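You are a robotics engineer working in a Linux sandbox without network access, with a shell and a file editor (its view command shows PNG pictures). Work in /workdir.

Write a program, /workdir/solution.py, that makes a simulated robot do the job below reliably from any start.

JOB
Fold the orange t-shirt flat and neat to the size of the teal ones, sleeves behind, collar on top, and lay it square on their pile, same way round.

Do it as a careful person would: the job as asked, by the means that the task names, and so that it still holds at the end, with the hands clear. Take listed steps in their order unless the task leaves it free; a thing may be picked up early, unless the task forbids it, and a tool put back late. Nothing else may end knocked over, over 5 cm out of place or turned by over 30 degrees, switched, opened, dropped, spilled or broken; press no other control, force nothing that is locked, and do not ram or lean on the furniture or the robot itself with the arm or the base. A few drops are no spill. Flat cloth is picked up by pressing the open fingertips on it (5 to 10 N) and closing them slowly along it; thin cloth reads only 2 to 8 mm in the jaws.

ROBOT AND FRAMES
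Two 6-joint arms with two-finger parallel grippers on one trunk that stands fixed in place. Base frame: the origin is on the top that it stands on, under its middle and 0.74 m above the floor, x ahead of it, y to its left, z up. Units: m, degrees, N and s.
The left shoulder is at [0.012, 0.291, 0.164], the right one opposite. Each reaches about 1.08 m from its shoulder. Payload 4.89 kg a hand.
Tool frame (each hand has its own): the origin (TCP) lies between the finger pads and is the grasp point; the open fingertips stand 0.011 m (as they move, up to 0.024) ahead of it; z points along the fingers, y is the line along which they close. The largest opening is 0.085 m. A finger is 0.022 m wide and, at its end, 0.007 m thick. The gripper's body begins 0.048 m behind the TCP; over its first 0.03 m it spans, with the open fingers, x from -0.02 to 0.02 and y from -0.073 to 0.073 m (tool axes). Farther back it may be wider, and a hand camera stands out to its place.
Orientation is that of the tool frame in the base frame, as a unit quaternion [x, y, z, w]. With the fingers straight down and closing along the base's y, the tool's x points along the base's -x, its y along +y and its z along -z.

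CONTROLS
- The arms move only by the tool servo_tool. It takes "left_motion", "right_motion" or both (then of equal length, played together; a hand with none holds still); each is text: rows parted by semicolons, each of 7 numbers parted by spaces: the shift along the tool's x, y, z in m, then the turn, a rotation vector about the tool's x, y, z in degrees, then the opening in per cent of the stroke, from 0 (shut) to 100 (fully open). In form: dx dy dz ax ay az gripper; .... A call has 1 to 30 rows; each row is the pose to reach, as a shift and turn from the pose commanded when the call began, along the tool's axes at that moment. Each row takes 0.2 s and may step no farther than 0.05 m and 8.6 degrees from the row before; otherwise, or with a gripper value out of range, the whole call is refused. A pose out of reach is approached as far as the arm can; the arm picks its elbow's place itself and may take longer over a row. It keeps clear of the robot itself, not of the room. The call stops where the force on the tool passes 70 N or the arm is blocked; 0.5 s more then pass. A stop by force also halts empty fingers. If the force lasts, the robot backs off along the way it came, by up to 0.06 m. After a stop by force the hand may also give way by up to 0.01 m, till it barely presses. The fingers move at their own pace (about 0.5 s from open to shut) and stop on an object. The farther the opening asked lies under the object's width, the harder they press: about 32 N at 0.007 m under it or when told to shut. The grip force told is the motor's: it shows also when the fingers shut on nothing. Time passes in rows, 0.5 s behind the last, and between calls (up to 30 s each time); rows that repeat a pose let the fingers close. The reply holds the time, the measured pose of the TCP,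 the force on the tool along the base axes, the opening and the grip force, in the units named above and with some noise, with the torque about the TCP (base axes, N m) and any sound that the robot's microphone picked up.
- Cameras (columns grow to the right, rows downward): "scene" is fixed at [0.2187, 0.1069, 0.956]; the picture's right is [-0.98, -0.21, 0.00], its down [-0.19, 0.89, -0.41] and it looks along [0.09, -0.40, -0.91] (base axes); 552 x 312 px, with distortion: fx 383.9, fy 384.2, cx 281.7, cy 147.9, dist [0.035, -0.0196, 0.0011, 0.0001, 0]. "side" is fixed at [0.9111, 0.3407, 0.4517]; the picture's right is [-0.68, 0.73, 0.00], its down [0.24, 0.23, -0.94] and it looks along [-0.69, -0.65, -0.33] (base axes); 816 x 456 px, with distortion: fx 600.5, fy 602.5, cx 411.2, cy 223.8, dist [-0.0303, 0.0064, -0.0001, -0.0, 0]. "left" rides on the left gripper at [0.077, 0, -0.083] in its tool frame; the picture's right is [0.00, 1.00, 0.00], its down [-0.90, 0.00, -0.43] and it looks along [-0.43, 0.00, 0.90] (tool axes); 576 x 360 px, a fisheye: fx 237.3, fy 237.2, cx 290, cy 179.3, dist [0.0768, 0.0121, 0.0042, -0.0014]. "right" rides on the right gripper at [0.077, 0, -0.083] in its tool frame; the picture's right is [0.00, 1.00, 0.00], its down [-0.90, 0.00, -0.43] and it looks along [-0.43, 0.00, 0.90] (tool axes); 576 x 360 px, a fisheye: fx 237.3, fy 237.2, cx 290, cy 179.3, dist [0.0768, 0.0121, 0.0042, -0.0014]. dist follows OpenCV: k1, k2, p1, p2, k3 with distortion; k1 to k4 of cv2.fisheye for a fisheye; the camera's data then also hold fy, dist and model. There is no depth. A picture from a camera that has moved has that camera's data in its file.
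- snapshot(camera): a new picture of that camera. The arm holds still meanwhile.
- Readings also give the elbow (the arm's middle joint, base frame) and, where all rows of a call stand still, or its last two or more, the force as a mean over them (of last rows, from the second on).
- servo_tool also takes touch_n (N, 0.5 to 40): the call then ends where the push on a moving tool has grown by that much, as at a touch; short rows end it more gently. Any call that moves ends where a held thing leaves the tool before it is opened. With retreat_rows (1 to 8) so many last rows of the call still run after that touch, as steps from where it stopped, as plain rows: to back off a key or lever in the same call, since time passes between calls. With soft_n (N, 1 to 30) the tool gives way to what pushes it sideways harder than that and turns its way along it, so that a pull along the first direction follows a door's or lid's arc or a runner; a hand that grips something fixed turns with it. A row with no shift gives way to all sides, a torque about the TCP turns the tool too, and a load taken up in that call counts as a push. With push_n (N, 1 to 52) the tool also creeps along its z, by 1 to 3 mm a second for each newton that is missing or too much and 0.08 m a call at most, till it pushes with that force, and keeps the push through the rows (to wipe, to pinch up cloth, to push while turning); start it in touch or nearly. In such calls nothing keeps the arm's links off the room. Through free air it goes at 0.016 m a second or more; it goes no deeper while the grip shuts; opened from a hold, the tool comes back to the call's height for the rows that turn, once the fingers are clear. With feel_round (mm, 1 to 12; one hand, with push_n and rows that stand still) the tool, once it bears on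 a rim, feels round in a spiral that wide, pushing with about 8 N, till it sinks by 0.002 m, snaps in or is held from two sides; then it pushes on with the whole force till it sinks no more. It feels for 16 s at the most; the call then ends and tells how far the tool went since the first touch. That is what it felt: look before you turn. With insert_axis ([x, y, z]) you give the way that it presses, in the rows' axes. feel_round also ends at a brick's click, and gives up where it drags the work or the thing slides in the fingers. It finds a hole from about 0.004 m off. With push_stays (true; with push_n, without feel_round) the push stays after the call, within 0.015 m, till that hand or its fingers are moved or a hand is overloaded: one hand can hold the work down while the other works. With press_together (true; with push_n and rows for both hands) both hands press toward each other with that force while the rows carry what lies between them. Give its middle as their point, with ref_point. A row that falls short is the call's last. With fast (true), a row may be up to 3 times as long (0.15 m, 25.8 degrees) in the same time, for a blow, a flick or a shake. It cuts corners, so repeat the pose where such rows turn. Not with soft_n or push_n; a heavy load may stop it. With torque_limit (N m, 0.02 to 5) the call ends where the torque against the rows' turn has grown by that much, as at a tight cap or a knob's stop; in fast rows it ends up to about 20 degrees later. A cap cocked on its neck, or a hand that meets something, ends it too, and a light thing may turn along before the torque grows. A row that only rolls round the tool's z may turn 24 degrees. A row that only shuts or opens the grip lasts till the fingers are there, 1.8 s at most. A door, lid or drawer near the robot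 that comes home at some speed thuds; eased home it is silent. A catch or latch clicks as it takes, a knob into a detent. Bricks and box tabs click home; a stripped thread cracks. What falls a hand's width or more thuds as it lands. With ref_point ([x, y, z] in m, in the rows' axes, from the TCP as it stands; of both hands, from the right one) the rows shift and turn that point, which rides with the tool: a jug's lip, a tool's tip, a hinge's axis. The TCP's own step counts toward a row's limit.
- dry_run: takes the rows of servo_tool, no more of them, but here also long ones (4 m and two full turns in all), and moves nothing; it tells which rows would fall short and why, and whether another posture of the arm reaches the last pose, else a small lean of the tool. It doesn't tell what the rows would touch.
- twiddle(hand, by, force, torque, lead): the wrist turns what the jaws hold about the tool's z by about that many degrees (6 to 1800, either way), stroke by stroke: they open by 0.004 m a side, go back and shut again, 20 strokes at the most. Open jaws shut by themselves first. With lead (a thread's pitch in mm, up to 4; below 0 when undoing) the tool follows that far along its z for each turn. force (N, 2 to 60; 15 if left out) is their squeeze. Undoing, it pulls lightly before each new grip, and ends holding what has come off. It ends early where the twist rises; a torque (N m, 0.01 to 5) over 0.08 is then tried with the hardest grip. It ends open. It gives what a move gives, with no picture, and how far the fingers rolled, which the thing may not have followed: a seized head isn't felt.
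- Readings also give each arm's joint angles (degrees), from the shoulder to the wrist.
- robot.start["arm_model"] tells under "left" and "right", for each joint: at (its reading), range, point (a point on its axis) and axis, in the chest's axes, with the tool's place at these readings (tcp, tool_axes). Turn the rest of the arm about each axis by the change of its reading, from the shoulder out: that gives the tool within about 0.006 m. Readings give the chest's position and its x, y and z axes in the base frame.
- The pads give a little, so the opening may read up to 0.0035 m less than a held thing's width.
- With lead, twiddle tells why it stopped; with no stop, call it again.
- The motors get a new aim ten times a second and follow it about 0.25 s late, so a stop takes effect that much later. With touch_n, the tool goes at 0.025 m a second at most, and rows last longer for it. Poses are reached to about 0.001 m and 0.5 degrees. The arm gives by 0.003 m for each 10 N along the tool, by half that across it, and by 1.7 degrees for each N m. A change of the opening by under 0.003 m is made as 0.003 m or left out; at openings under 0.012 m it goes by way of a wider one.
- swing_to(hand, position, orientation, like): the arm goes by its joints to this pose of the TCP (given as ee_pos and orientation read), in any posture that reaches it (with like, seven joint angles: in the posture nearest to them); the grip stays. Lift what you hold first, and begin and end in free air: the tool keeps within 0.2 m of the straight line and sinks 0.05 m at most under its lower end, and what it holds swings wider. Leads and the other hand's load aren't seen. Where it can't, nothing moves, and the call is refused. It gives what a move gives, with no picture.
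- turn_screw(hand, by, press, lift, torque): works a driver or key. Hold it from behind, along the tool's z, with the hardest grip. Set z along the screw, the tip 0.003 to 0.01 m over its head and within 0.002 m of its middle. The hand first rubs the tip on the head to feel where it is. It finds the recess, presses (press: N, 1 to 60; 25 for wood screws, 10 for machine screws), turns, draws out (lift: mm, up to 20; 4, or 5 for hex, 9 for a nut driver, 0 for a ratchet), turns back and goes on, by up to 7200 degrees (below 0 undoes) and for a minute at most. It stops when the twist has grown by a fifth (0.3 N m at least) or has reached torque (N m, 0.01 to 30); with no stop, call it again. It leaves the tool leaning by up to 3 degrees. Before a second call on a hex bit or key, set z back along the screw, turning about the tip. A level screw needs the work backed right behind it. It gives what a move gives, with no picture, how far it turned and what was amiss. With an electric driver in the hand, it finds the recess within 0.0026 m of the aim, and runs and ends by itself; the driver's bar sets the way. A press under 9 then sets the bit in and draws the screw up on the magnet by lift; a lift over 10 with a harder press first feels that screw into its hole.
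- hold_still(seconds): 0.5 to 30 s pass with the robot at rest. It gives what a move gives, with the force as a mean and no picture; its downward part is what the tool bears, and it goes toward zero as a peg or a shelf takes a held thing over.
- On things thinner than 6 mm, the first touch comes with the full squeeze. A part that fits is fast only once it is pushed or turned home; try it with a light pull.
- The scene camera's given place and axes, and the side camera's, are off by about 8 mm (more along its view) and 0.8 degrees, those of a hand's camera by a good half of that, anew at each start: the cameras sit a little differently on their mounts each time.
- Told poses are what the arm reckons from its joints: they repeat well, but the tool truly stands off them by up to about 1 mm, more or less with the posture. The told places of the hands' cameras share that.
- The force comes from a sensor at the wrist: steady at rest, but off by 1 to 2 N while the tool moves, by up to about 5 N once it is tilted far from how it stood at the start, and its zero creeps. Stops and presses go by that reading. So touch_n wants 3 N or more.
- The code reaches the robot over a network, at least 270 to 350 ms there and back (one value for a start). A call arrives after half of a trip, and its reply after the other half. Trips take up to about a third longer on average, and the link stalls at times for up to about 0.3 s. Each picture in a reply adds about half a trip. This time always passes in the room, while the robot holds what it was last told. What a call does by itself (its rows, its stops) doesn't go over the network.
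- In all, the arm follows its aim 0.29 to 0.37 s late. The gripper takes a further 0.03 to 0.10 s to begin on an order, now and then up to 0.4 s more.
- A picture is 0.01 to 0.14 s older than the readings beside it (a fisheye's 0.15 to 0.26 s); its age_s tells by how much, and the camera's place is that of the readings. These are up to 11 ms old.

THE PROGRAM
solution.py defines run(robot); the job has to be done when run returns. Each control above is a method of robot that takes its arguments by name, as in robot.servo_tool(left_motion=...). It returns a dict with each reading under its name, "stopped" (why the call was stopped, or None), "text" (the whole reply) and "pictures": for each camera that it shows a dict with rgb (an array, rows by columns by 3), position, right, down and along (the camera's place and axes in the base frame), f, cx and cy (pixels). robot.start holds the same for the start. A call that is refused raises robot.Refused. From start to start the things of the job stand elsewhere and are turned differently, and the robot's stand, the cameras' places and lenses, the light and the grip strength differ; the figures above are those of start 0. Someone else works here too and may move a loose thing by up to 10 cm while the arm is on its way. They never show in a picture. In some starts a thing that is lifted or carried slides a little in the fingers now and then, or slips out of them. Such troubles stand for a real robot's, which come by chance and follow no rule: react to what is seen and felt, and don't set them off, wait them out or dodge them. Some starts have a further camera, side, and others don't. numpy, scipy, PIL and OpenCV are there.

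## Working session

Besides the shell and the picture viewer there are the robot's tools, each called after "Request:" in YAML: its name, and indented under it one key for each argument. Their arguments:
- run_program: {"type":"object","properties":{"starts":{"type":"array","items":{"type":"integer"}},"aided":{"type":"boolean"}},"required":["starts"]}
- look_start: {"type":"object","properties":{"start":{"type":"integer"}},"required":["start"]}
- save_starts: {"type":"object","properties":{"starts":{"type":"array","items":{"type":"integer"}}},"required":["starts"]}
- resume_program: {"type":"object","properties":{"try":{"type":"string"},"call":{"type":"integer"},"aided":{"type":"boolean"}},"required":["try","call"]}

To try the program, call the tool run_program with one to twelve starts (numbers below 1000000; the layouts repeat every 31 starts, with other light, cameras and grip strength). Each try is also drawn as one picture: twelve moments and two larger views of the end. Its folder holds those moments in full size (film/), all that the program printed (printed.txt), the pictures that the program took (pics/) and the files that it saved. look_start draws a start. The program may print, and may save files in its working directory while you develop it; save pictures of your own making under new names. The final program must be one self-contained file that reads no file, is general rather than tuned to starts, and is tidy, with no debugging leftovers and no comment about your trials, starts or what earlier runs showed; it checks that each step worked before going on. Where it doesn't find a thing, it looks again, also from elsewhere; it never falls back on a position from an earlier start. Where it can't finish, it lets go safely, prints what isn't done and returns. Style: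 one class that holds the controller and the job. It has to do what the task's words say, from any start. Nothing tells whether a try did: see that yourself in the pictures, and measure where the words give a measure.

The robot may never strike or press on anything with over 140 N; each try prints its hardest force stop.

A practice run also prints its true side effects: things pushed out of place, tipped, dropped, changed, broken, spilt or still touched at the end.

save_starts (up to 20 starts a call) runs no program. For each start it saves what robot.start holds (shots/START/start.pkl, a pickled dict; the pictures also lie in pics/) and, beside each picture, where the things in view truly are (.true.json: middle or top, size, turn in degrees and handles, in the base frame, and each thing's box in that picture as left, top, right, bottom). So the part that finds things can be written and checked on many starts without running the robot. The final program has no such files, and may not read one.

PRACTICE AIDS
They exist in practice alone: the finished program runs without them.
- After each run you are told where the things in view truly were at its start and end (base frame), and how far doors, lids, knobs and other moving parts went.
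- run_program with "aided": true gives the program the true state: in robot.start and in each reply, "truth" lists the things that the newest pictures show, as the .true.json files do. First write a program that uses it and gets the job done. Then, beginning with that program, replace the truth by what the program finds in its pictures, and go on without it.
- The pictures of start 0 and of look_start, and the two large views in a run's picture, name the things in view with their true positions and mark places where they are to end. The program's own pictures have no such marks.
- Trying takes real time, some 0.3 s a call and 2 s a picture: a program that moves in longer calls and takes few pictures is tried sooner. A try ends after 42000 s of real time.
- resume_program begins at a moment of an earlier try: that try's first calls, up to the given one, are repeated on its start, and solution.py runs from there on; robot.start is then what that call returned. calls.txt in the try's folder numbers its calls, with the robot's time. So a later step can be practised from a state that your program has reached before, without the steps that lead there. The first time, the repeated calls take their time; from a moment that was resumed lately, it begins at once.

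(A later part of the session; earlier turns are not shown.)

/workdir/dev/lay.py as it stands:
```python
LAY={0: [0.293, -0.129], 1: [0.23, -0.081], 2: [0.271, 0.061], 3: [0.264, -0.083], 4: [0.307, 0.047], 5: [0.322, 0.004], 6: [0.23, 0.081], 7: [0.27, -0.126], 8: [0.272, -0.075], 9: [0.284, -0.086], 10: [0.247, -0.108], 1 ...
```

```bash
cd /workdir && cat dev/main.py
```

```text
"""Folds an open t-shirt and lays it on the pile of folded ones.

The shirt stays face up throughout. Both hands pinch it on a fold line, lift it so that the cloth
beyond the line hangs, and lay it down over that cloth. This tucks first the far side and then the
near side behind. The strip is then lifted across its middle and laid on the pile, hem half below.

A pose of both hands is an array of two rows, left and right: x, y, z, yaw (the side that the camera
is on), tilt (about the tool's x; positive brings the fingers towards the robot), splay (about the
line of the jaws; positive brings the fingers towards the other hand) and opening.

A shape is a dict that places the outline of a shirt: x, y of the top of its collar, the angle in
which the collar points, the height z, a scale, the length that shows, and how far it shows to its
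plus (anticlockwise) and minus side at the hem and at the top.
"""
from contextlib import suppress

import cv2
import numpy as np
from scipy.ndimage import binary_fill_holes, label, map_coordinates
from scipy.optimize import least_squares
from scipy.spatial.transform import Rotation
from scipy.stats import theilslopes

X, Y, UP = np.eye(3)
HANDS = ('left', 'right')
SIDES = np.array([1, -1])
YAW, TILT, SPLAY, OPENING = 3, 4, 5, 6
FINGERS_DOWN = Rotation.from_euler('x', 180, degrees=True)


class ShirtFolder:
    # Half the outline of a t-shirt at scale 1, from the middle of the hem to the back of the neck.
    PATTERN = np.array([(-0.447, 0.0), (-0.447, 0.166), (-0.185, 0.167), (-0.199, 0.203),
                        (-0.109, 0.256), (-0.055, 0.175), (-0.014, 0.075), (0.0, 0.054),
                        (-0.013, 0.022), (-0.015, 0.0)])
    CUTS = ('plus_hem', 'plus_top', 'minus_hem', 'minus_top')
    STAGES = {'open': (), 'plus side folded': CUTS[:2], 'minus side folded': CUTS[2:], 'strip': CUTS}
    CELL = 0.004                # of the plan view of the table
    BEHIND, AHEAD = -0.2, 0.66  # the room that the arms may use
    INSET = 0.02                # of a pinch from the hem or the shoulder
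    SIDE_BEND = 0.0             # cloth that the bend of a side fold takes up
    END_BEND = 0.017            # cloth that the bend across the middle takes up
    GRIP = 0.043                # of each hand from the middle of the strip
    TAUT = 0.003                # by which each hand then draws the strip wider
    SPLAYS = (-3, 30)           # of the hand whose arm stands near the pile, and of the other
    GATHER = (8, 14)            # more splay of these hands, which keeps the hanging ends from flaring
    REST = 0.25
    FIRST = 45
    TOLERANCE = 0.025           # of the folded shirt's edges from the pile's
    ATTEMPTS = 8

    def __init__(self, robot):
        self.robot = robot
        self.troubles = (RuntimeError, robot.Refused)
        self.reading = robot.start
        chest = np.array(robot.start['chest position'])
        self.bases = [chest + robot.start['arm_model'][hand]['point'][0] for hand in HANDS]
        self.openings = np.array([100.0, 100.0])
        self.way_back = []
        self.ahead = self.AHEAD
        self.mounts = np.zeros((2, 2, 3))
        self.table_edge = np.array([0.0, 0.75])
        self.grid = np.stack(np.meshgrid(np.arange(-0.1, 0.85, self.CELL),
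                                         np.arange(-0.8, 0.8, self.CELL), indexing='ij'), axis=-1)
        self.pile = self.shirt = self.stage = None
        self.pile_views, self.shirt_views = [], []

    # ---------------------------------------------------------------- poses and the arms' room

    @staticmethod
    def heading(degrees):
        return np.array([np.cos(np.radians(degrees)), np.sin(np.radians(degrees)), 0.0])

    @staticmethod
    def wrapped(degrees):
        return (degrees + 180) % 360 - 180

    @staticmethod
    def rotation(hand, poses):
        angles = poses[..., YAW:OPENING] * [1, SIDES[hand], 1]
        return Rotation.from_euler('ZXY', angles, degrees=True) * FINGERS_DOWN

    @staticmethod
    def pose(places, z, yaw=90.0, tilt=0.0, splay=0.0, opening=0.0):
        """Both hands at these places; yaw is that of the left hand, the right one faces it."""
        pose = np.zeros((2, 7))
        pose[:, :2] = np.asarray(places)[:, :2]
        pose[:, 2], pose[:, YAW] = z, (yaw, yaw - 180)
        pose[:, TILT], pose[:, SPLAY], pose[:, OPENING] = tilt, splay, opening
        return pose

    @staticmethod
    def shifted(pose, shift, opening=None):
        pose = pose.copy()
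        pose[:, :3] += shift
        if opening is not None:
            pose[:, OPENING] = opening
        return pose

    def now(self):
        rows = []
        for name, side, opening in zip(HANDS, SIDES, self.openings):
            turn = Rotation.from_quat(self.reading[name + '_orientation']) * FINGERS_DOWN
            yaw, tilt, splay = turn.as_euler('ZXY', degrees=True)
            yaw = 90 * side + self.wrapped(yaw - 90 * side)
            rows.append([*self.reading[name + '_ee_pos'], yaw, side * tilt, splay, opening])
        return np.array(rows)

    def skeleton(self, hand, poses):
        """Spheres that cover an arm at each pose: centres, radii, and how far the arm stretches.

        The first 17 cover the foot and the upper arm, the last 21 the wrist and the gripper.
        """
        sign, base, tcp = -SIDES[hand], self.bases[hand], poses[:, :3]
        x, y, z = np.moveaxis(self.rotation(hand, poses).as_matrix(), 2, 0)
        wrist = tcp - 0.242 * z
        east, north, _ = (wrist - base).T
        pan = np.arctan2(north, east) - sign * np.arcsin(0.127 / np.hypot(east, north).clip(0.13))
        out = np.stack([np.cos(pan), np.sin(pan), 0 * pan], axis=1)
        normal = sign * np.cross(UP, out)
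        link = sign * np.cross(z, normal)
        knuckle = wrist - 0.1 * link / np.linalg.norm(link, axis=1, keepdims=True)
        forearm_end = knuckle - 0.127 * normal
        span, rise = ((forearm_end - base) * out).sum(1), forearm_end[:, 2] - base[2]
        stretch = np.hypot(span, rise)
        bend = (0.425 ** 2 + stretch ** 2 - 0.392 ** 2) / (0.85 * stretch)
        lift = (np.arctan2(rise, span) + np.arccos(bend.clip(-1, 1)))[:, None]
        elbow = base + 0.425 * (np.cos(lift) * out + np.sin(lift) * UP)
        shoulder = base + 0 * tcp
        links = [(shoulder - 0.14 * UP, shoulder - 0.05 * UP, 0.068, 3),
                 (shoulder, shoulder + 0.158 * normal, 0.061, 5),
                 (shoulder + 0.138 * normal, elbow + 0.138 * normal, 0.053, 9),
                 (elbow + 0.02 * normal, elbow + 0.14 * normal, 0.055, 3),
                 (elbow, forearm_end, 0.043, 8),
                 (forearm_end - 0.02 * normal, knuckle, 0.042, 4),
                 (knuckle, wrist, 0.042, 3),
                 (wrist - 0.02 * z, tcp - 0.11 * z, 0.044, 5),
                 (tcp - 0.075 * z - 0.04 * y, tcp - 0.075 * z + 0.04 * y, 0.023, 4),
                 (tcp - 0.05 * z, tcp + 0.014 * z, 0.015, 4),
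                 (tcp + 0.077 * x - 0.09 * z, tcp, 0.022, 1)]
        centres = np.concatenate([np.linspace(a, b, n, axis=1) for a, b, _, n in links], axis=1)
        return centres, np.concatenate([[r] * n for _, _, r, n in links]), stretch

    @staticmethod
    def gap(a, radii_a, b, radii_b):
        squares = ((a * a).sum(-1)[..., :, None] + (b * b).sum(-1)[..., None, :]
                   - 2 * a @ np.swapaxes(b, -1, -2))
        return (np.sqrt(np.abs(squares)) - radii_a[:, None] - radii_b).min(axis=(-1, -2))

    def slack(self, hand, poses, other=None):
        """Room to spare at poses (rows, options, 7), with the other arm at its rows if given."""
        centres, radii, stretch = self.skeleton(hand, poses.reshape(-1, 7))
        centres = centres.reshape(*poses.shape[:2], -1, 3)
        mast = np.linspace((0.0, 0.0, 0.05), (-0.2, 0.0, 0.9), 18)
        room = [0.8 - stretch.reshape(poses.shape[:2]),
                (centres[..., 0] - radii).min(-1) - self.BEHIND,
                self.ahead - (centres[..., 0] + radii).max(-1),
                self.gap(centres[..., :17, :], radii[:17], centres[..., -21:, :], radii[-21:]) - 0.05,
                self.gap(centres, radii, mast, np.full(len(mast), 0.025)) - 0.025]
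        if other is not None:
            room.append(self.gap(centres, radii, self.skeleton(1 - hand, other)[0][:, None], radii) - 0.036)
        return np.min(room, axis=0)

    def least_slack(self, rows):
        return min(self.slack(hand, rows[:, hand, None], rows[:, 1 - hand]).min() for hand in (0, 1))

    def lean_clear(self, rows, paired, end_level):
        """The rows with the hands leaning, smoothly and as little as keeps the arms clear.

        Paired hands hold the same cloth close together, so they keep their splay and tilt alike.
        """
        if self.least_slack(rows) >= 0:
            return rows
        leans = np.stack(np.meshgrid(np.arange(-70, 75, 5), np.arange(-20, 28, 4)), -1).reshape(-1, 2)
        cost = np.abs(leans) @ [1, 5 if paired else 1]
        jerk = 0.1 * ((leans[:, None] - leans) ** 2).sum(-1)
        planned = rows.copy()
        for hand, mind_other in ((0, False), (1, False), (0, True), (1, True), (0, True)):
            options = np.repeat(rows[:, hand, None], len(leans), axis=1)
            options[..., TILT:OPENING] += leans
            slack = self.slack(hand, options, planned[:, 1 - hand] if mind_other else None)
            costs = cost + 2e4 * (-slack).clip(0) + 1e6 * (np.abs(options[..., TILT]) > 56)
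            if paired and mind_other:
                strain = np.abs(planned[:, :, TILT] - rows[:, :, TILT])
                follows = strain[:, 1 - hand] >= strain[:, hand]
                costs += 8 * follows[:, None] * np.abs(options[..., TILT] - planned[:, 1 - hand, None, TILT])
            if end_level:
                costs[-1] += 1e6 * (leans[:, 0] != 0)
            totals = [costs[0] + jerk[cost.argmin()]]
            for row in costs[1:]:
                totals.append(row + (totals[-1] + jerk).min(axis=1))
            choice = totals[-1].argmin()
            for row in reversed(range(len(rows))):
                planned[row, hand] = options[row, choice]
                choice = (totals[row - 1] + jerk[choice]).argmin()
        return planned

    # ---------------------------------------------------------------- motion

    def subdivide(self, waypoints, step):
        rows, last = [], self.now()
        for pose in waypoints:
            change = pose - last
            count = max(np.linalg.norm(change[:, :3], axis=1).max() / step,
                        np.linalg.norm(change[:, YAW:OPENING], axis=1).max() / 7, 1)
            rows.extend(np.linspace(last, pose, int(np.ceil(count - 1e-6)) + 1)[1:])
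            last = pose
        return np.array(rows)

    def plan(self, *waypoints, step=0.045, paired=False, end_level=False):
        rows = self.lean_clear(self.subdivide(waypoints, step), paired, end_level)
        rows = self.subdivide(rows, step)
        if self.least_slack(rows) < min(-0.012, self.least_slack(self.now()[None]) - 0.002):
            raise RuntimeError('the arms have no room for the next move')
        return rows

    def servo(self, rows, **options):
        start = self.now()
        for hand, name in enumerate(HANDS):
            back = self.rotation(hand, start[hand]).inv()
            table = np.column_stack([back.apply(rows[:, hand, :3] - start[hand, :3]),
                                     (back * self.rotation(hand, rows[:, hand])).as_rotvec(degrees=True),
                                     rows[:, hand, OPENING].clip(0, 100)])
            options[name + '_motion'] = '; '.join(' '.join(f'{v:.5f}' for v in row) for row in table)
        self.reading = self.robot.servo_tool(**options)
        self.openings = rows[-1, :, OPENING]

    def check_free(self):
        if self.reading['stopped']:
            raise RuntimeError(self.reading['stopped'])

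    def play(self, rows):
        """Goes through the rows, and on with the next one where a row falls a little short."""
        while len(rows):
            self.servo(rows[:30])
            misses = np.linalg.norm(rows[:30, :, :3] - self.now()[:, :3], axis=-1).max(axis=1)
            reached = np.flatnonzero(misses < misses.min() + 0.002)[-1]
            if self.way_back:
                self.way_back = [*rows[reached::-1], *self.way_back]
            self.check_free()
            if misses[reached] > 0.025:
                raise RuntimeError('a hand did not get to its place')
            rows = self.subdivide(rows[reached + 1:], 0.048)

    def move(self, *waypoints, **options):
        self.play(self.plan(*waypoints, **options))

    # ---------------------------------------------------------------- seeing

    def project(self, view, points):
        """Column, row and distance of base-frame points in a hand camera's fisheye picture."""
        shift, turn = self.mounts[view['hand']]
        rays = (points - view['position']) @ view['axes'].T - shift
        x, y, z = np.moveaxis(rays + np.cross(rays, turn), -1, 0)
        across = np.hypot(x, y) + 1e-9
        angle = np.arctan2(across, z).clip(0, 1.7)
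        scale = angle * np.polyval([*view['dist'][::-1], 1], angle ** 2) / across
        return view['cx'] + view['f'] * x * scale, view['cy'] + view['fy'] * y * scale, np.hypot(across, z)

    def sample(self, view, layer, points):
        column, row, _ = self.project(view, points)
        return map_coordinates(view[layer], [row, column], order=1, mode='constant')

    def unhidden(self, view):
        """Which pixels show the room rather than the robot or the rim of the lens."""
        pose = self.now()
        spheres = []
        for arm in (0, 1):
            centres, radii, _ = self.skeleton(arm, pose[arm, None])
            count = -9 if arm == view['hand'] else None
            spheres.extend(zip(centres[0, :count], radii[:count] + 0.012))
            jaw = self.reading[HANDS[arm] + '_grip_width'] / 2
            finger = np.linspace((0, jaw + 0.003, 0.01, 0.016), (0, jaw + 0.012, -0.06, 0.02), 8)
            body = np.linspace((0, -0.05, -0.065, 0.024), (0, 0.05, -0.065, 0.024), 6)
            for *place, radius in np.vstack([finger, finger * [1, -1, 1, 1], body]):
                spheres.append((pose[arm, :3] + self.rotation(arm, pose[arm]).apply(place), radius))
        seen = np.zeros(view['rgb'].shape[:2], np.uint8)
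        cv2.circle(seen, (int(view['cx']), int(view['cy'])), int(1.18 * view['f']), 1, -1)
        for centre, radius in spheres:
            column, row, distance = self.project(view, centre)
            if distance > radius and (centre - view['position']) @ view['axes'][2] > 0:
                size = 1.1 * view['f'] * np.arcsin(radius / distance)
                cv2.circle(seen, (int(column), int(row)), int(size), 0, -1)
        return seen > 0

    def digest(self, picture, hand):
        """A picture with its layers: what is seen, the colour masks, and distances to their edges."""
        view = dict(picture, hand=hand, position=np.array(picture['position']),
< truncated lines 290-524 >
...           self.move(pose)
            views = self.look()
            if self.ahead == self.AHEAD:
                self.find_table_edge(views)
            if self.shirt is None and self.find_shirt(views, 'open'):
                self.shirt_views += first_views
            if self.pile is None:
                self.find_pile(views)
            if self.shirt and self.pile:
                return self.study_pile()
        raise RuntimeError('the pile was not found' if self.shirt else 'no open shirt was found')

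    def view_pile(self):
        """Views of the pile, with the nearer hand's camera above it."""
        middle = self.place(self.pile, -self.pile['length'] / 2, 0.0)
        near = int(middle[1] < 0)
        places = np.array([(0.42, middle[1] - SIDES[near] * 0.42)] * 2)
        places[near] = max(middle[0], 0.36), middle[1] - SIDES[near] * 0.025
        self.move(self.pose(places, 0.26, opening=100))
        return self.look()

    def study_pile(self):
        """Measures the pile from straight above, searching for it if it has gone."""
        lookouts = self.lookouts()
        for _ in range(6):
            before = self.pile
            if self.find_pile(self.view_pile()):
                if self.distance(before, self.pile) < 0.04 and self.find_pile(self.pile_views[:2], whole=True):
                    return
            else:
                self.move(next(lookouts, self.now()))
                self.find_pile(self.look())
        raise RuntimeError('the pile was not found')

    # ---------------------------------------------------------------- handling the cloth

    def pinch(self, grip, opening, force, refine=True):
        """Pinches the shirt with both hands at grip(), after a last look from just above.

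        Without refine that look only tells whether the shirt still lies where it did.
        """
        for _ in range(5):
            aim = grip()
            hover = self.shifted(aim, 0.08 * UP, 100)
            above = hover.copy()
            above[:, 2] = np.maximum(self.now()[:, 2] - 0.08, hover[:, 2])
            self.move(above, hover)
            if not self.find_shirt(self.look(), self.stage):
                raise RuntimeError('the shirt no longer lies as it did')
            if np.abs(grip() - aim)[:, :2].max() < 0.02:
                break
        aim = self.shifted(grip() if refine else aim, 0, opening)
        self.move(self.shifted(aim, 0.04 * UP), self.shifted(aim, 0.01 * UP), aim, end_level=True)
        closing = [opening] * 3 + list(np.linspace(opening, 0, 8))
        self.servo(np.array([self.shifted(self.now(), 0, step) for step in closing]), push_n=force)
        self.check_free()
        self.check_hold()
        self.way_back = [self.shifted(self.now(), 0.003 * UP)]

    def check_hold(self):
        if min(self.reading[name + '_grip_width'] for name in HANDS) < 0.0012:
            raise RuntimeError('a hand holds no cloth')

    def carry(self, *waypoints, step=0.03, paired=False):
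        self.move(*waypoints, step=step, paired=paired)
        self.check_hold()

    def release(self, opening, away):
        """Opens the jaws a little and draws them off the fold by these shifts."""
        self.way_back = []
        here = self.shifted(self.now(), 0.003 * UP, opening)
        self.move(here, here, *[self.shifted(here, shift) for shift in away], step=0.03)

    def let_go(self):
        """Takes what the hands hold back to the table the way it came, opens them and lifts them."""
        way_back, self.way_back = self.way_back, []
        with suppress(*self.troubles):
            self.play(self.subdivide(way_back, 0.048))
        with suppress(*self.troubles):
            here = self.shifted(self.now(), 0.004 * UP, self.openings.clip(50))
            clear = self.shifted(here, np.outer((0.16 - here[:, 2]).clip(0), UP))
            self.play(self.subdivide([here, here, here, clear], 0.03))

    def far_side(self):
        return 1 if self.heading(self.shirt['angle'] + 90)[0] > 0 else -1

    def line_grip(self, at_hem, at_top):
        """The hands on a line along the shirt, given by its distances across at the two ends."""
        shirt = self.shirt
        shoulder = np.interp(abs(at_top) / shirt['scale'], *self.PATTERN[7:3:-1].T[::-1]) * shirt['scale']
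        ends = self.place(shirt, np.array([self.INSET - shirt['length'], shoulder - self.INSET]),
                          np.array([at_hem, at_top]))
        return self.pose(ends[np.argsort(-ends[:, 1])], 0.029, yaw=shirt['angle'] % 180)

    def look_along(self):
        """Lifts the hands from the ends of the shirt to where they see all of it."""
        self.move(self.pose(self.now()[:, :2] * [0, 1] + (0.37, 0), 0.2, opening=100))

    def fold_far_side(self):
        """Tucks the far side behind, and draws the shirt square to where both arms reach it."""
        half, side = self.pile['plus_top'] + self.SIDE_BEND, self.far_side()
        self.pinch(lambda: self.line_grip(side * half, side * half), 45, 7)
        held = self.now()
        flap = self.PATTERN[:, 1].max() * self.shirt['scale'] - half
        apart = np.linalg.norm(held[0, :2] - held[1, :2])
        middle = held[:, 1].mean().clip(-0.08, 0.08)
        pile, room = self.outline(self.pile)[:, 1], apart / 2 + 0.055
        middle = min(middle, pile.min() - room) if pile.mean() > middle else max(middle, pile.max() + room)
        line = min(0.485, np.polyval(self.table_edge, middle) - 0.03)
        ends = np.column_stack([(line, line), middle + SIDES * apart / 2])
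        self.carry(self.shifted(held, 0.035 * UP - 0.015 * X),
                   self.pose(ends - (flap + 0.085, 0), flap + 0.04, tilt=30),
                   self.pose(ends - (0.035, 0), 0.032, tilt=27),
                   self.pose(ends, 0.029, tilt=27))
        angle = 90 * np.sign(self.heading(self.shirt['angle'])[1])
        self.shirt.update(x=line - half, y=middle + np.sign(angle) * (apart / 2 + 0.04), angle=angle)
        self.release(22, [0.008 * UP + 0.022 * X, 0.06 * UP + 0.02 * X])
        self.look_along()
        return 'plus side folded' if side > 0 else 'minus side folded'

    def fold_near_side(self):
        """Tucks the near side behind: the cloth is raised about the far fold and laid back.

        The hand at the hem leans more and comes down sooner, as its flap has no sleeve.
        """
        side = self.far_side()
        if (self.stage == 'plus side folded') != (side > 0):
            raise RuntimeError('the shirt is folded on the wrong side')
        fold, width = 'plus' if side > 0 else 'minus', 2 * (self.pile['plus_top'] + self.SIDE_BEND)
        self.pinch(lambda: self.line_grip(side * (self.shirt[fold + '_hem'] - width),
                                          side * (self.shirt[fold + '_top'] - width)), 45, 7)
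        held, far = self.now(), self.heading(self.shirt['angle'] + 90 * side)
        at_hem = SIDES * self.heading(self.shirt['angle'])[1] < 0
        leaning = held.copy()
        leaning[:, TILT] = np.where(at_hem, -45, -20)
        self.carry(self.shifted(held, 0.025 * far + 0.035 * UP),
                   self.shifted(leaning, width * far + (width - 0.01) * UP),
                   self.shifted(leaning, (width - 0.015) * far + (width - 0.01) * UP),
                   self.shifted(leaning, 0.09 * far + np.outer(np.where(at_hem, 0.05, 0.088), UP)),
                   self.shifted(leaning, 0.018 * far + 0.008 * UP),
                   self.shifted(leaning, 0.003 * far + 0.004 * UP))
        self.release(22, [0.005 * UP - 0.02 * far, 0.06 * UP - 0.02 * far])
        self.look_along()
        return 'strip'

    def across(self, middle, z, yaw, tilt=0.0, spread=TAUT, gather=1.0):
        """The hands side by side about a middle, as they hold the strip.

        Their wrists lean apart, and both away from the arm that stands near the pile, which turns
        that arm's shoulder out of the way of the hanging cloth.
        """
        places = middle + np.outer(SIDES, (self.GRIP + spread) * self.heading(yaw))
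        splays = self.SPLAYS + gather * np.array(self.GATHER)
        return self.pose(places, z, yaw, tilt, splays if self.pile['y'] > 0 else splays[::-1])

    def backed_out(self, pose):
        return self.shifted(pose, [self.rotation(hand, pose[hand]).apply(-0.055 * UP) for hand in (0, 1)])

    def laying_way(self):
        """The poses that lay the hanging strip on the pile, from its collar end on.

        A positive lead has the fingers point back along the cloth. The less of it the arms allow at
        the end, the sooner and the higher they stop, as the cloth then curves out from the fingers.
        """
        pile = self.pile
        yaw = (pile['angle'] + 90) % 180
        sense = -np.sign(self.heading(yaw - 90) @ self.heading(pile['angle']))

        def at(share, on, over, lead, gather=1.0):
            middle = self.place(pile, -share * pile['length'] - on, 0.0)
            return self.across(middle, pile['z'] + 0.011 + over, yaw, sense * lead, gather=gather)

        def end(lead):
            return at(1, 0.00054 * lead - 0.0185, 0.054 - 0.00033 * lead, lead, self.REST)

        def room(lead):
            return min(0, self.least_slack(np.array([end(lead), self.backed_out(end(lead))])))

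        last = max(range(45, -56, -5), key=room)
        first = self.FIRST if sense > 0 else 0
        on, length = 0.011 + 0.0003 * first, pile['length']
        return [at(0, on, length + 0.046, first), at(0, on + 0.004, length + 0.004, first),
                at(0.5, -0.007, length / 2 + 0.022, (first + max(last, 0)) / 2), end(last)]

    def hang_over_pile(self):
        """Carries the hanging strip to the pile's collar end, and after the pile if that has moved."""
        for _ in range(4):
            before, here, start = self.pile, self.now(), self.laying_way()[0]
            via = start[:, :3].mean(axis=0) * [0, 0.7, 1] + 0.39 * X
            turning = zip(np.linspace(here[:, :3].mean(axis=0), via, 9), np.linspace(here[0, YAW], start[0, YAW], 9))
            self.carry(*[self.across(place, via[2], yaw) for place, yaw in turning][1:], start,
                       step=0.035, paired=True)
            if not self.find_pile(self.look()):
                self.carry(self.across(via, via[2], start[0, YAW]), paired=True)
                self.find_pile(self.look())
            elif self.distance(before, self.pile) < 0.02:
                return
        raise RuntimeError('the pile was lost from view')

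    def plan_laying(self):
        """The rows that lay the hanging strip down; they stop a little short where room is lacking."""
        *way, end = self.laying_way()[1:]
        for short in np.outer((0, 0.012, 0.024, 0.036), self.heading(self.pile['angle']) + 0.7 * UP):
            with suppress(RuntimeError):
                return self.plan(*way, self.shifted(end, short), step=0.03, paired=True)
        raise RuntimeError('the arms have no room over the pile')

    def lay_on_pile(self):
        """Lifts the strip across its middle and lays it on the pile, the hem half below."""
        self.study_pile()

        def grip():
            strip = self.squared(self.shirt)
            yaw = (self.pile['angle'] + 90) % 180 + self.wrapped(strip['angle'] - self.pile['angle'])
            middle = self.place(strip, -self.pile['length'] - self.END_BEND, 0.0)
            return self.across(middle, 0.036, yaw, spread=0, gather=0)

        self.move(self.shifted(grip(), 0.17 * UP + np.outer(SIDES, 0.1 * Y), 100))
        self.pinch(grip, 50, 9, refine=False)
        middle, yaw = self.now()[:, :3].mean(axis=0), self.now()[0, YAW]
        self.carry(self.across(middle, 0.1, yaw, gather=0), self.across(middle, self.laying_way()[0][0, 2], yaw),
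                   paired=True)
        self.hang_over_pile()
        self.play(self.plan_laying())
        self.stage, self.way_back = 'laid', []
        here = self.shifted(self.now(), 0, 28)
        self.move(here, here, here, self.backed_out(here), step=0.03, paired=True)
        self.move(self.shifted(self.now(), 0.07 * UP + np.outer(SIDES, 0.04 * self.heading(here[0, YAW])), 100))

    # ---------------------------------------------------------------- the job

    def recognise(self, expected):
        """Looks at the shirt, also from elsewhere, till it shows the expected stage or another."""
        for pose in (None, *self.lookouts()):
            if pose is not None:
                self.move(pose)
            views = self.look()
            if any(self.find_shirt(views, stage) for stage in dict.fromkeys((expected, *self.STAGES))):
                return
        raise RuntimeError('the shirt does not lie smooth')

    def packet_overhang(self):
        """How far the orange reaches past the pile at its collar, its fold and its two sides."""
        pile = self.pile
        cover, known = self.plan_view(self.view_pile(), 'orange', pile['z'] + 0.032)
        parts = label((cover > 0.5) & known & self.on_table())[0]
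        cells = self.grid[np.isin(parts, parts[(self.silhouette(pile) > 0) & (parts > 0)])]
        if not len(cells):
            raise RuntimeError('it is not seen there')
        ways = np.array([self.heading(pile['angle'] + turn)[:2] for turn in (0, 180, 90, 270)]).T
        return (cells @ ways).max(axis=0) - (self.outline(pile)[:, :2] @ ways).max(axis=0)

    def check_packet(self):
        """Checks from above that the folded shirt has the pile's size and lies within its edges."""
        overhang = self.packet_overhang()
        for what, off in (('an edge', overhang), ('its size', overhang.reshape(2, 2).sum(axis=1))):
            if np.abs(off).max() > self.TOLERANCE:
                raise RuntimeError(f'{what} is off by {np.abs(off).max():.3f} m')

    def fold(self):
        """Takes the step that the shirt's stage calls for, and takes it again if it fails."""
        steps = {'open': self.fold_far_side, 'plus side folded': self.fold_near_side,
                 'minus side folded': self.fold_near_side, 'strip': self.lay_on_pile}
        for _ in range(self.ATTEMPTS):
            try:
                expected = steps[self.stage]()
            except self.troubles as trouble:
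                print(f'A step failed: {trouble}')
                self.let_go()
                expected = self.stage
            if self.stage == 'laid':
                return
            self.recognise(expected)
        raise RuntimeError('the steps keep failing')

    def do_job(self):
        try:
            self.survey()
            self.fold()
            self.check_packet()
        except self.troubles as trouble:
            self.let_go()
            rest = 'does not lie neatly' if self.stage == 'laid' else 'is not folded and laid'
            print(f'Not done: the shirt {rest} on the pile, as {trouble}.')
        else:
            print('The shirt lies folded on the pile.')


def run(robot):
    ShirtFolder(robot).do_job()
```

```bash
cd /workdir && cat dev/x2.py; cat dev/bx.py; cat dev/build.py; cat dev/var.py; cat dev/harness.py; ls dev; ls
```

```text
def run(robot):
    s=Exp(robot); held=s.now(); far=X; width=0.181; leaning=held.copy(); leaning[:,TILT]=(-45,-20)
    def probe(tag):
        r=robot.snapshot(camera='side'); T=[t for t in r['truth'] if 'orange' in t['name']][0]; o=held[1,:3]*[1,1,0]
        f=lambda q:'(%4.0f %4.0f %4.0f)'%tuple(1000*(np.array(q)-o))
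        s.say(tag,'hand',f(s.now()[1,:3]),'hem',*map(f,T['own_corners'][:2]),'slv',*map(f,T['own_corners'][2:]))
    W=[s.shifted(held,0.025*far+0.035*UP),s.shifted(leaning,width*far+(width-0.01)*UP),s.shifted(leaning,(width-0.015)*far+(width-0.01)*UP),s.shifted(leaning,0.09*far+np.outer((0.05,0.088),UP)),s.shifted(leaning,0.018*far+0.008*UP),s.shifted(leaning,0.003*far+0.004*UP)]
    rows=s.plan(*W,step=0.03); probe('start')
    for k in range(0,len(rows),2): s.play(rows[k:k+2]); probe(k)
import sys
s=open('dev/main.py').read(); s=s[:s.index('def run(robot)')]
open('solution.py','w').write(s+open('dev/exp_base.py').read()+open(sys.argv[1]).read())
import sys
s=open('dev/main.py').read(); s=s[:s.index('def run(robot)')]
open('solution.py','w').write(s+open('dev/lay.py').read()+'\n'+open('dev/var.py').read()+open('dev/harness.py').read())
VAR={0:dict(GATHER=(4,16),SIDE_BEND=0.002),19:dict(GATHER=(0,18)),14:dict(GATHER=(6,16)),5:dict(GATHER=(4,14),SIDE_BEND=-0.002),1:dict(GATHER=(11,11)),3:dict(SIDE_BEND=0.002,FIRST=15),11:dict(SIDE_BEND=-0.002),12:dict(GATHER=(10,18),SIDE_BEND=0.002),13:dict(GRIP=0.04,SPLAYS=(-2,31)),8:dict(GATHER=(6,14),REST=0.6),2:dict(GATHER=(7,7)),6:dict(GATHER=(5,9),SIDE_BEND=-0.002)}

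import traceback
class Dev(ShirtFolder):
    def __init__(s,robot):
        super().__init__(robot); s.f=open('log.txt','w'); s.T={}; s.merge(robot.start); s.key=None
        if s.T:
            c0=np.array(s.T['orange']['centre'][:2]); s.key=min(LAY,key=lambda k:np.linalg.norm(c0-LAY[k])); V=VAR.get(s.key,{}); s.__dict__.update(V); s.say('variant',s.key,V)
    def say(s,*a): print(*a,file=s.f,flush=True)
    def merge(s,r):
        for t in r.get('truth') or []:
            k='orange' if 'orange' in t['name'] else 'teal' if 'teal' in t['name'] and t['centre'][2]>0.02 else None
            if k: s.T[k]=t
    def look(s):
        R=[s.robot.snapshot(camera=h) for h in HANDS]
        for r in R: s.merge(r)
        s.say('LOOK')
        return [s.digest(r['pictures'][h],i) for i,(r,h) in enumerate(zip(R,HANDS))]
    def servo(s,rows,**o):
        try: super().servo(rows,**o)
        finally:
            r=s.reading; s.say('  t%.1f'%r['t'],[q.name for q in traceback.extract_stack() if q.name not in ('servo','play','move')][-1],np.round(s.now()[:,:6],3).tolist(),'w',[r[h+'_grip_width'] for h in HANDS],'F',[r[h+'_ft_force'] for h in HANDS])
    def track(s,shape,free,views,colour,any_way):
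        m=super().track(shape,free,views,colour,any_way); s.say('   match',colour,len(free),'%.3f'%m[0]); return m
    def find_shirt(s,views,stage):
        ok=super().find_shirt(views,stage)
        if ok: s.say('SHIRT',stage,{k:round(float(v),3) for k,v in s.shirt.items()},'neck',np.round(s.place(s.shirt,-0.014,0.)[:2],3)); s.say('TRUE',s.T.get('orange'))
        return ok
    def study_pile(s):
        super().study_pile(); P=s.pile; s.say('PILEFIT',np.round(s.place(P,-P['length']/2,0.),3),'%.1f w%.3f l%.3f'%(s.wrapped(P['angle']),2*P['plus_top'],P['length']),s.T.get('teal'))
    def result(s):
        s.look()
        if 'teal' in s.T:
            t=s.T['teal']; pc=np.array(t['centre']); pu=s.heading(t['yaw']+90); T=s.T['orange']; pv=np.cross(UP,pu)
            rel=lambda q:[round(float((np.array(q)-pc)@k),3) for k in (pu,pv)]
            s.say('RESULT',s.key,'top',T['top_z'],'cor',sorted(rel(q) for q in T['corners']),'neck',rel(T['neck']),'own',[rel(q) for q in T['own_corners']]); s.say('LAST',T)
        else: pc=s.place(s.pile,-s.pile['length']/2,0.); pu=s.heading(s.pile['angle'])
        s.say('PILE',*pc[:2],*pu[:2])
    def side(s):
        if 'side' in s.robot.start['pictures']: s.merge(s.robot.snapshot(camera='side'))
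    def let_go(s):
        s.say('TROUBLE',traceback.format_exc()); super().let_go()
    def packet_overhang(s):
        o=super().packet_overhang(); s.say('OVERHANG',np.round(1000*o)); return o
def run(robot):
    d=Dev(robot)
    try: d.do_job(); d.side(); d.result()
    except Exception as e: d.say(traceback.format_exc()); print('FAILED',repr(e)[:150]); d.look()
a.png
b.png
build.py
bx.py
cam.py
chk.py
crop.py
e1.py
e2.py
e3.py
e4.py
e5.py
e6.py
e7.py
e8.py
elb.py
exp_base.py
fin.py
folds.py
harness.py
hub.py
k2.py
kin.py
lay.py
lib.py
lib2.py
lib3.py
m.py
m_left.png
m_scene.png
m_side.png
main.py
main_v13.py
main_v16.py
meas.py
mock.py
mock2.py
orth.py
piles.py
rev.py
rnd.py
sheet.py
sidef.py
st.py
strip.py
t1.py
t2.py
var.py
x1.py
x2.py
dev
pics
runs
shots
solution.py
start0
```

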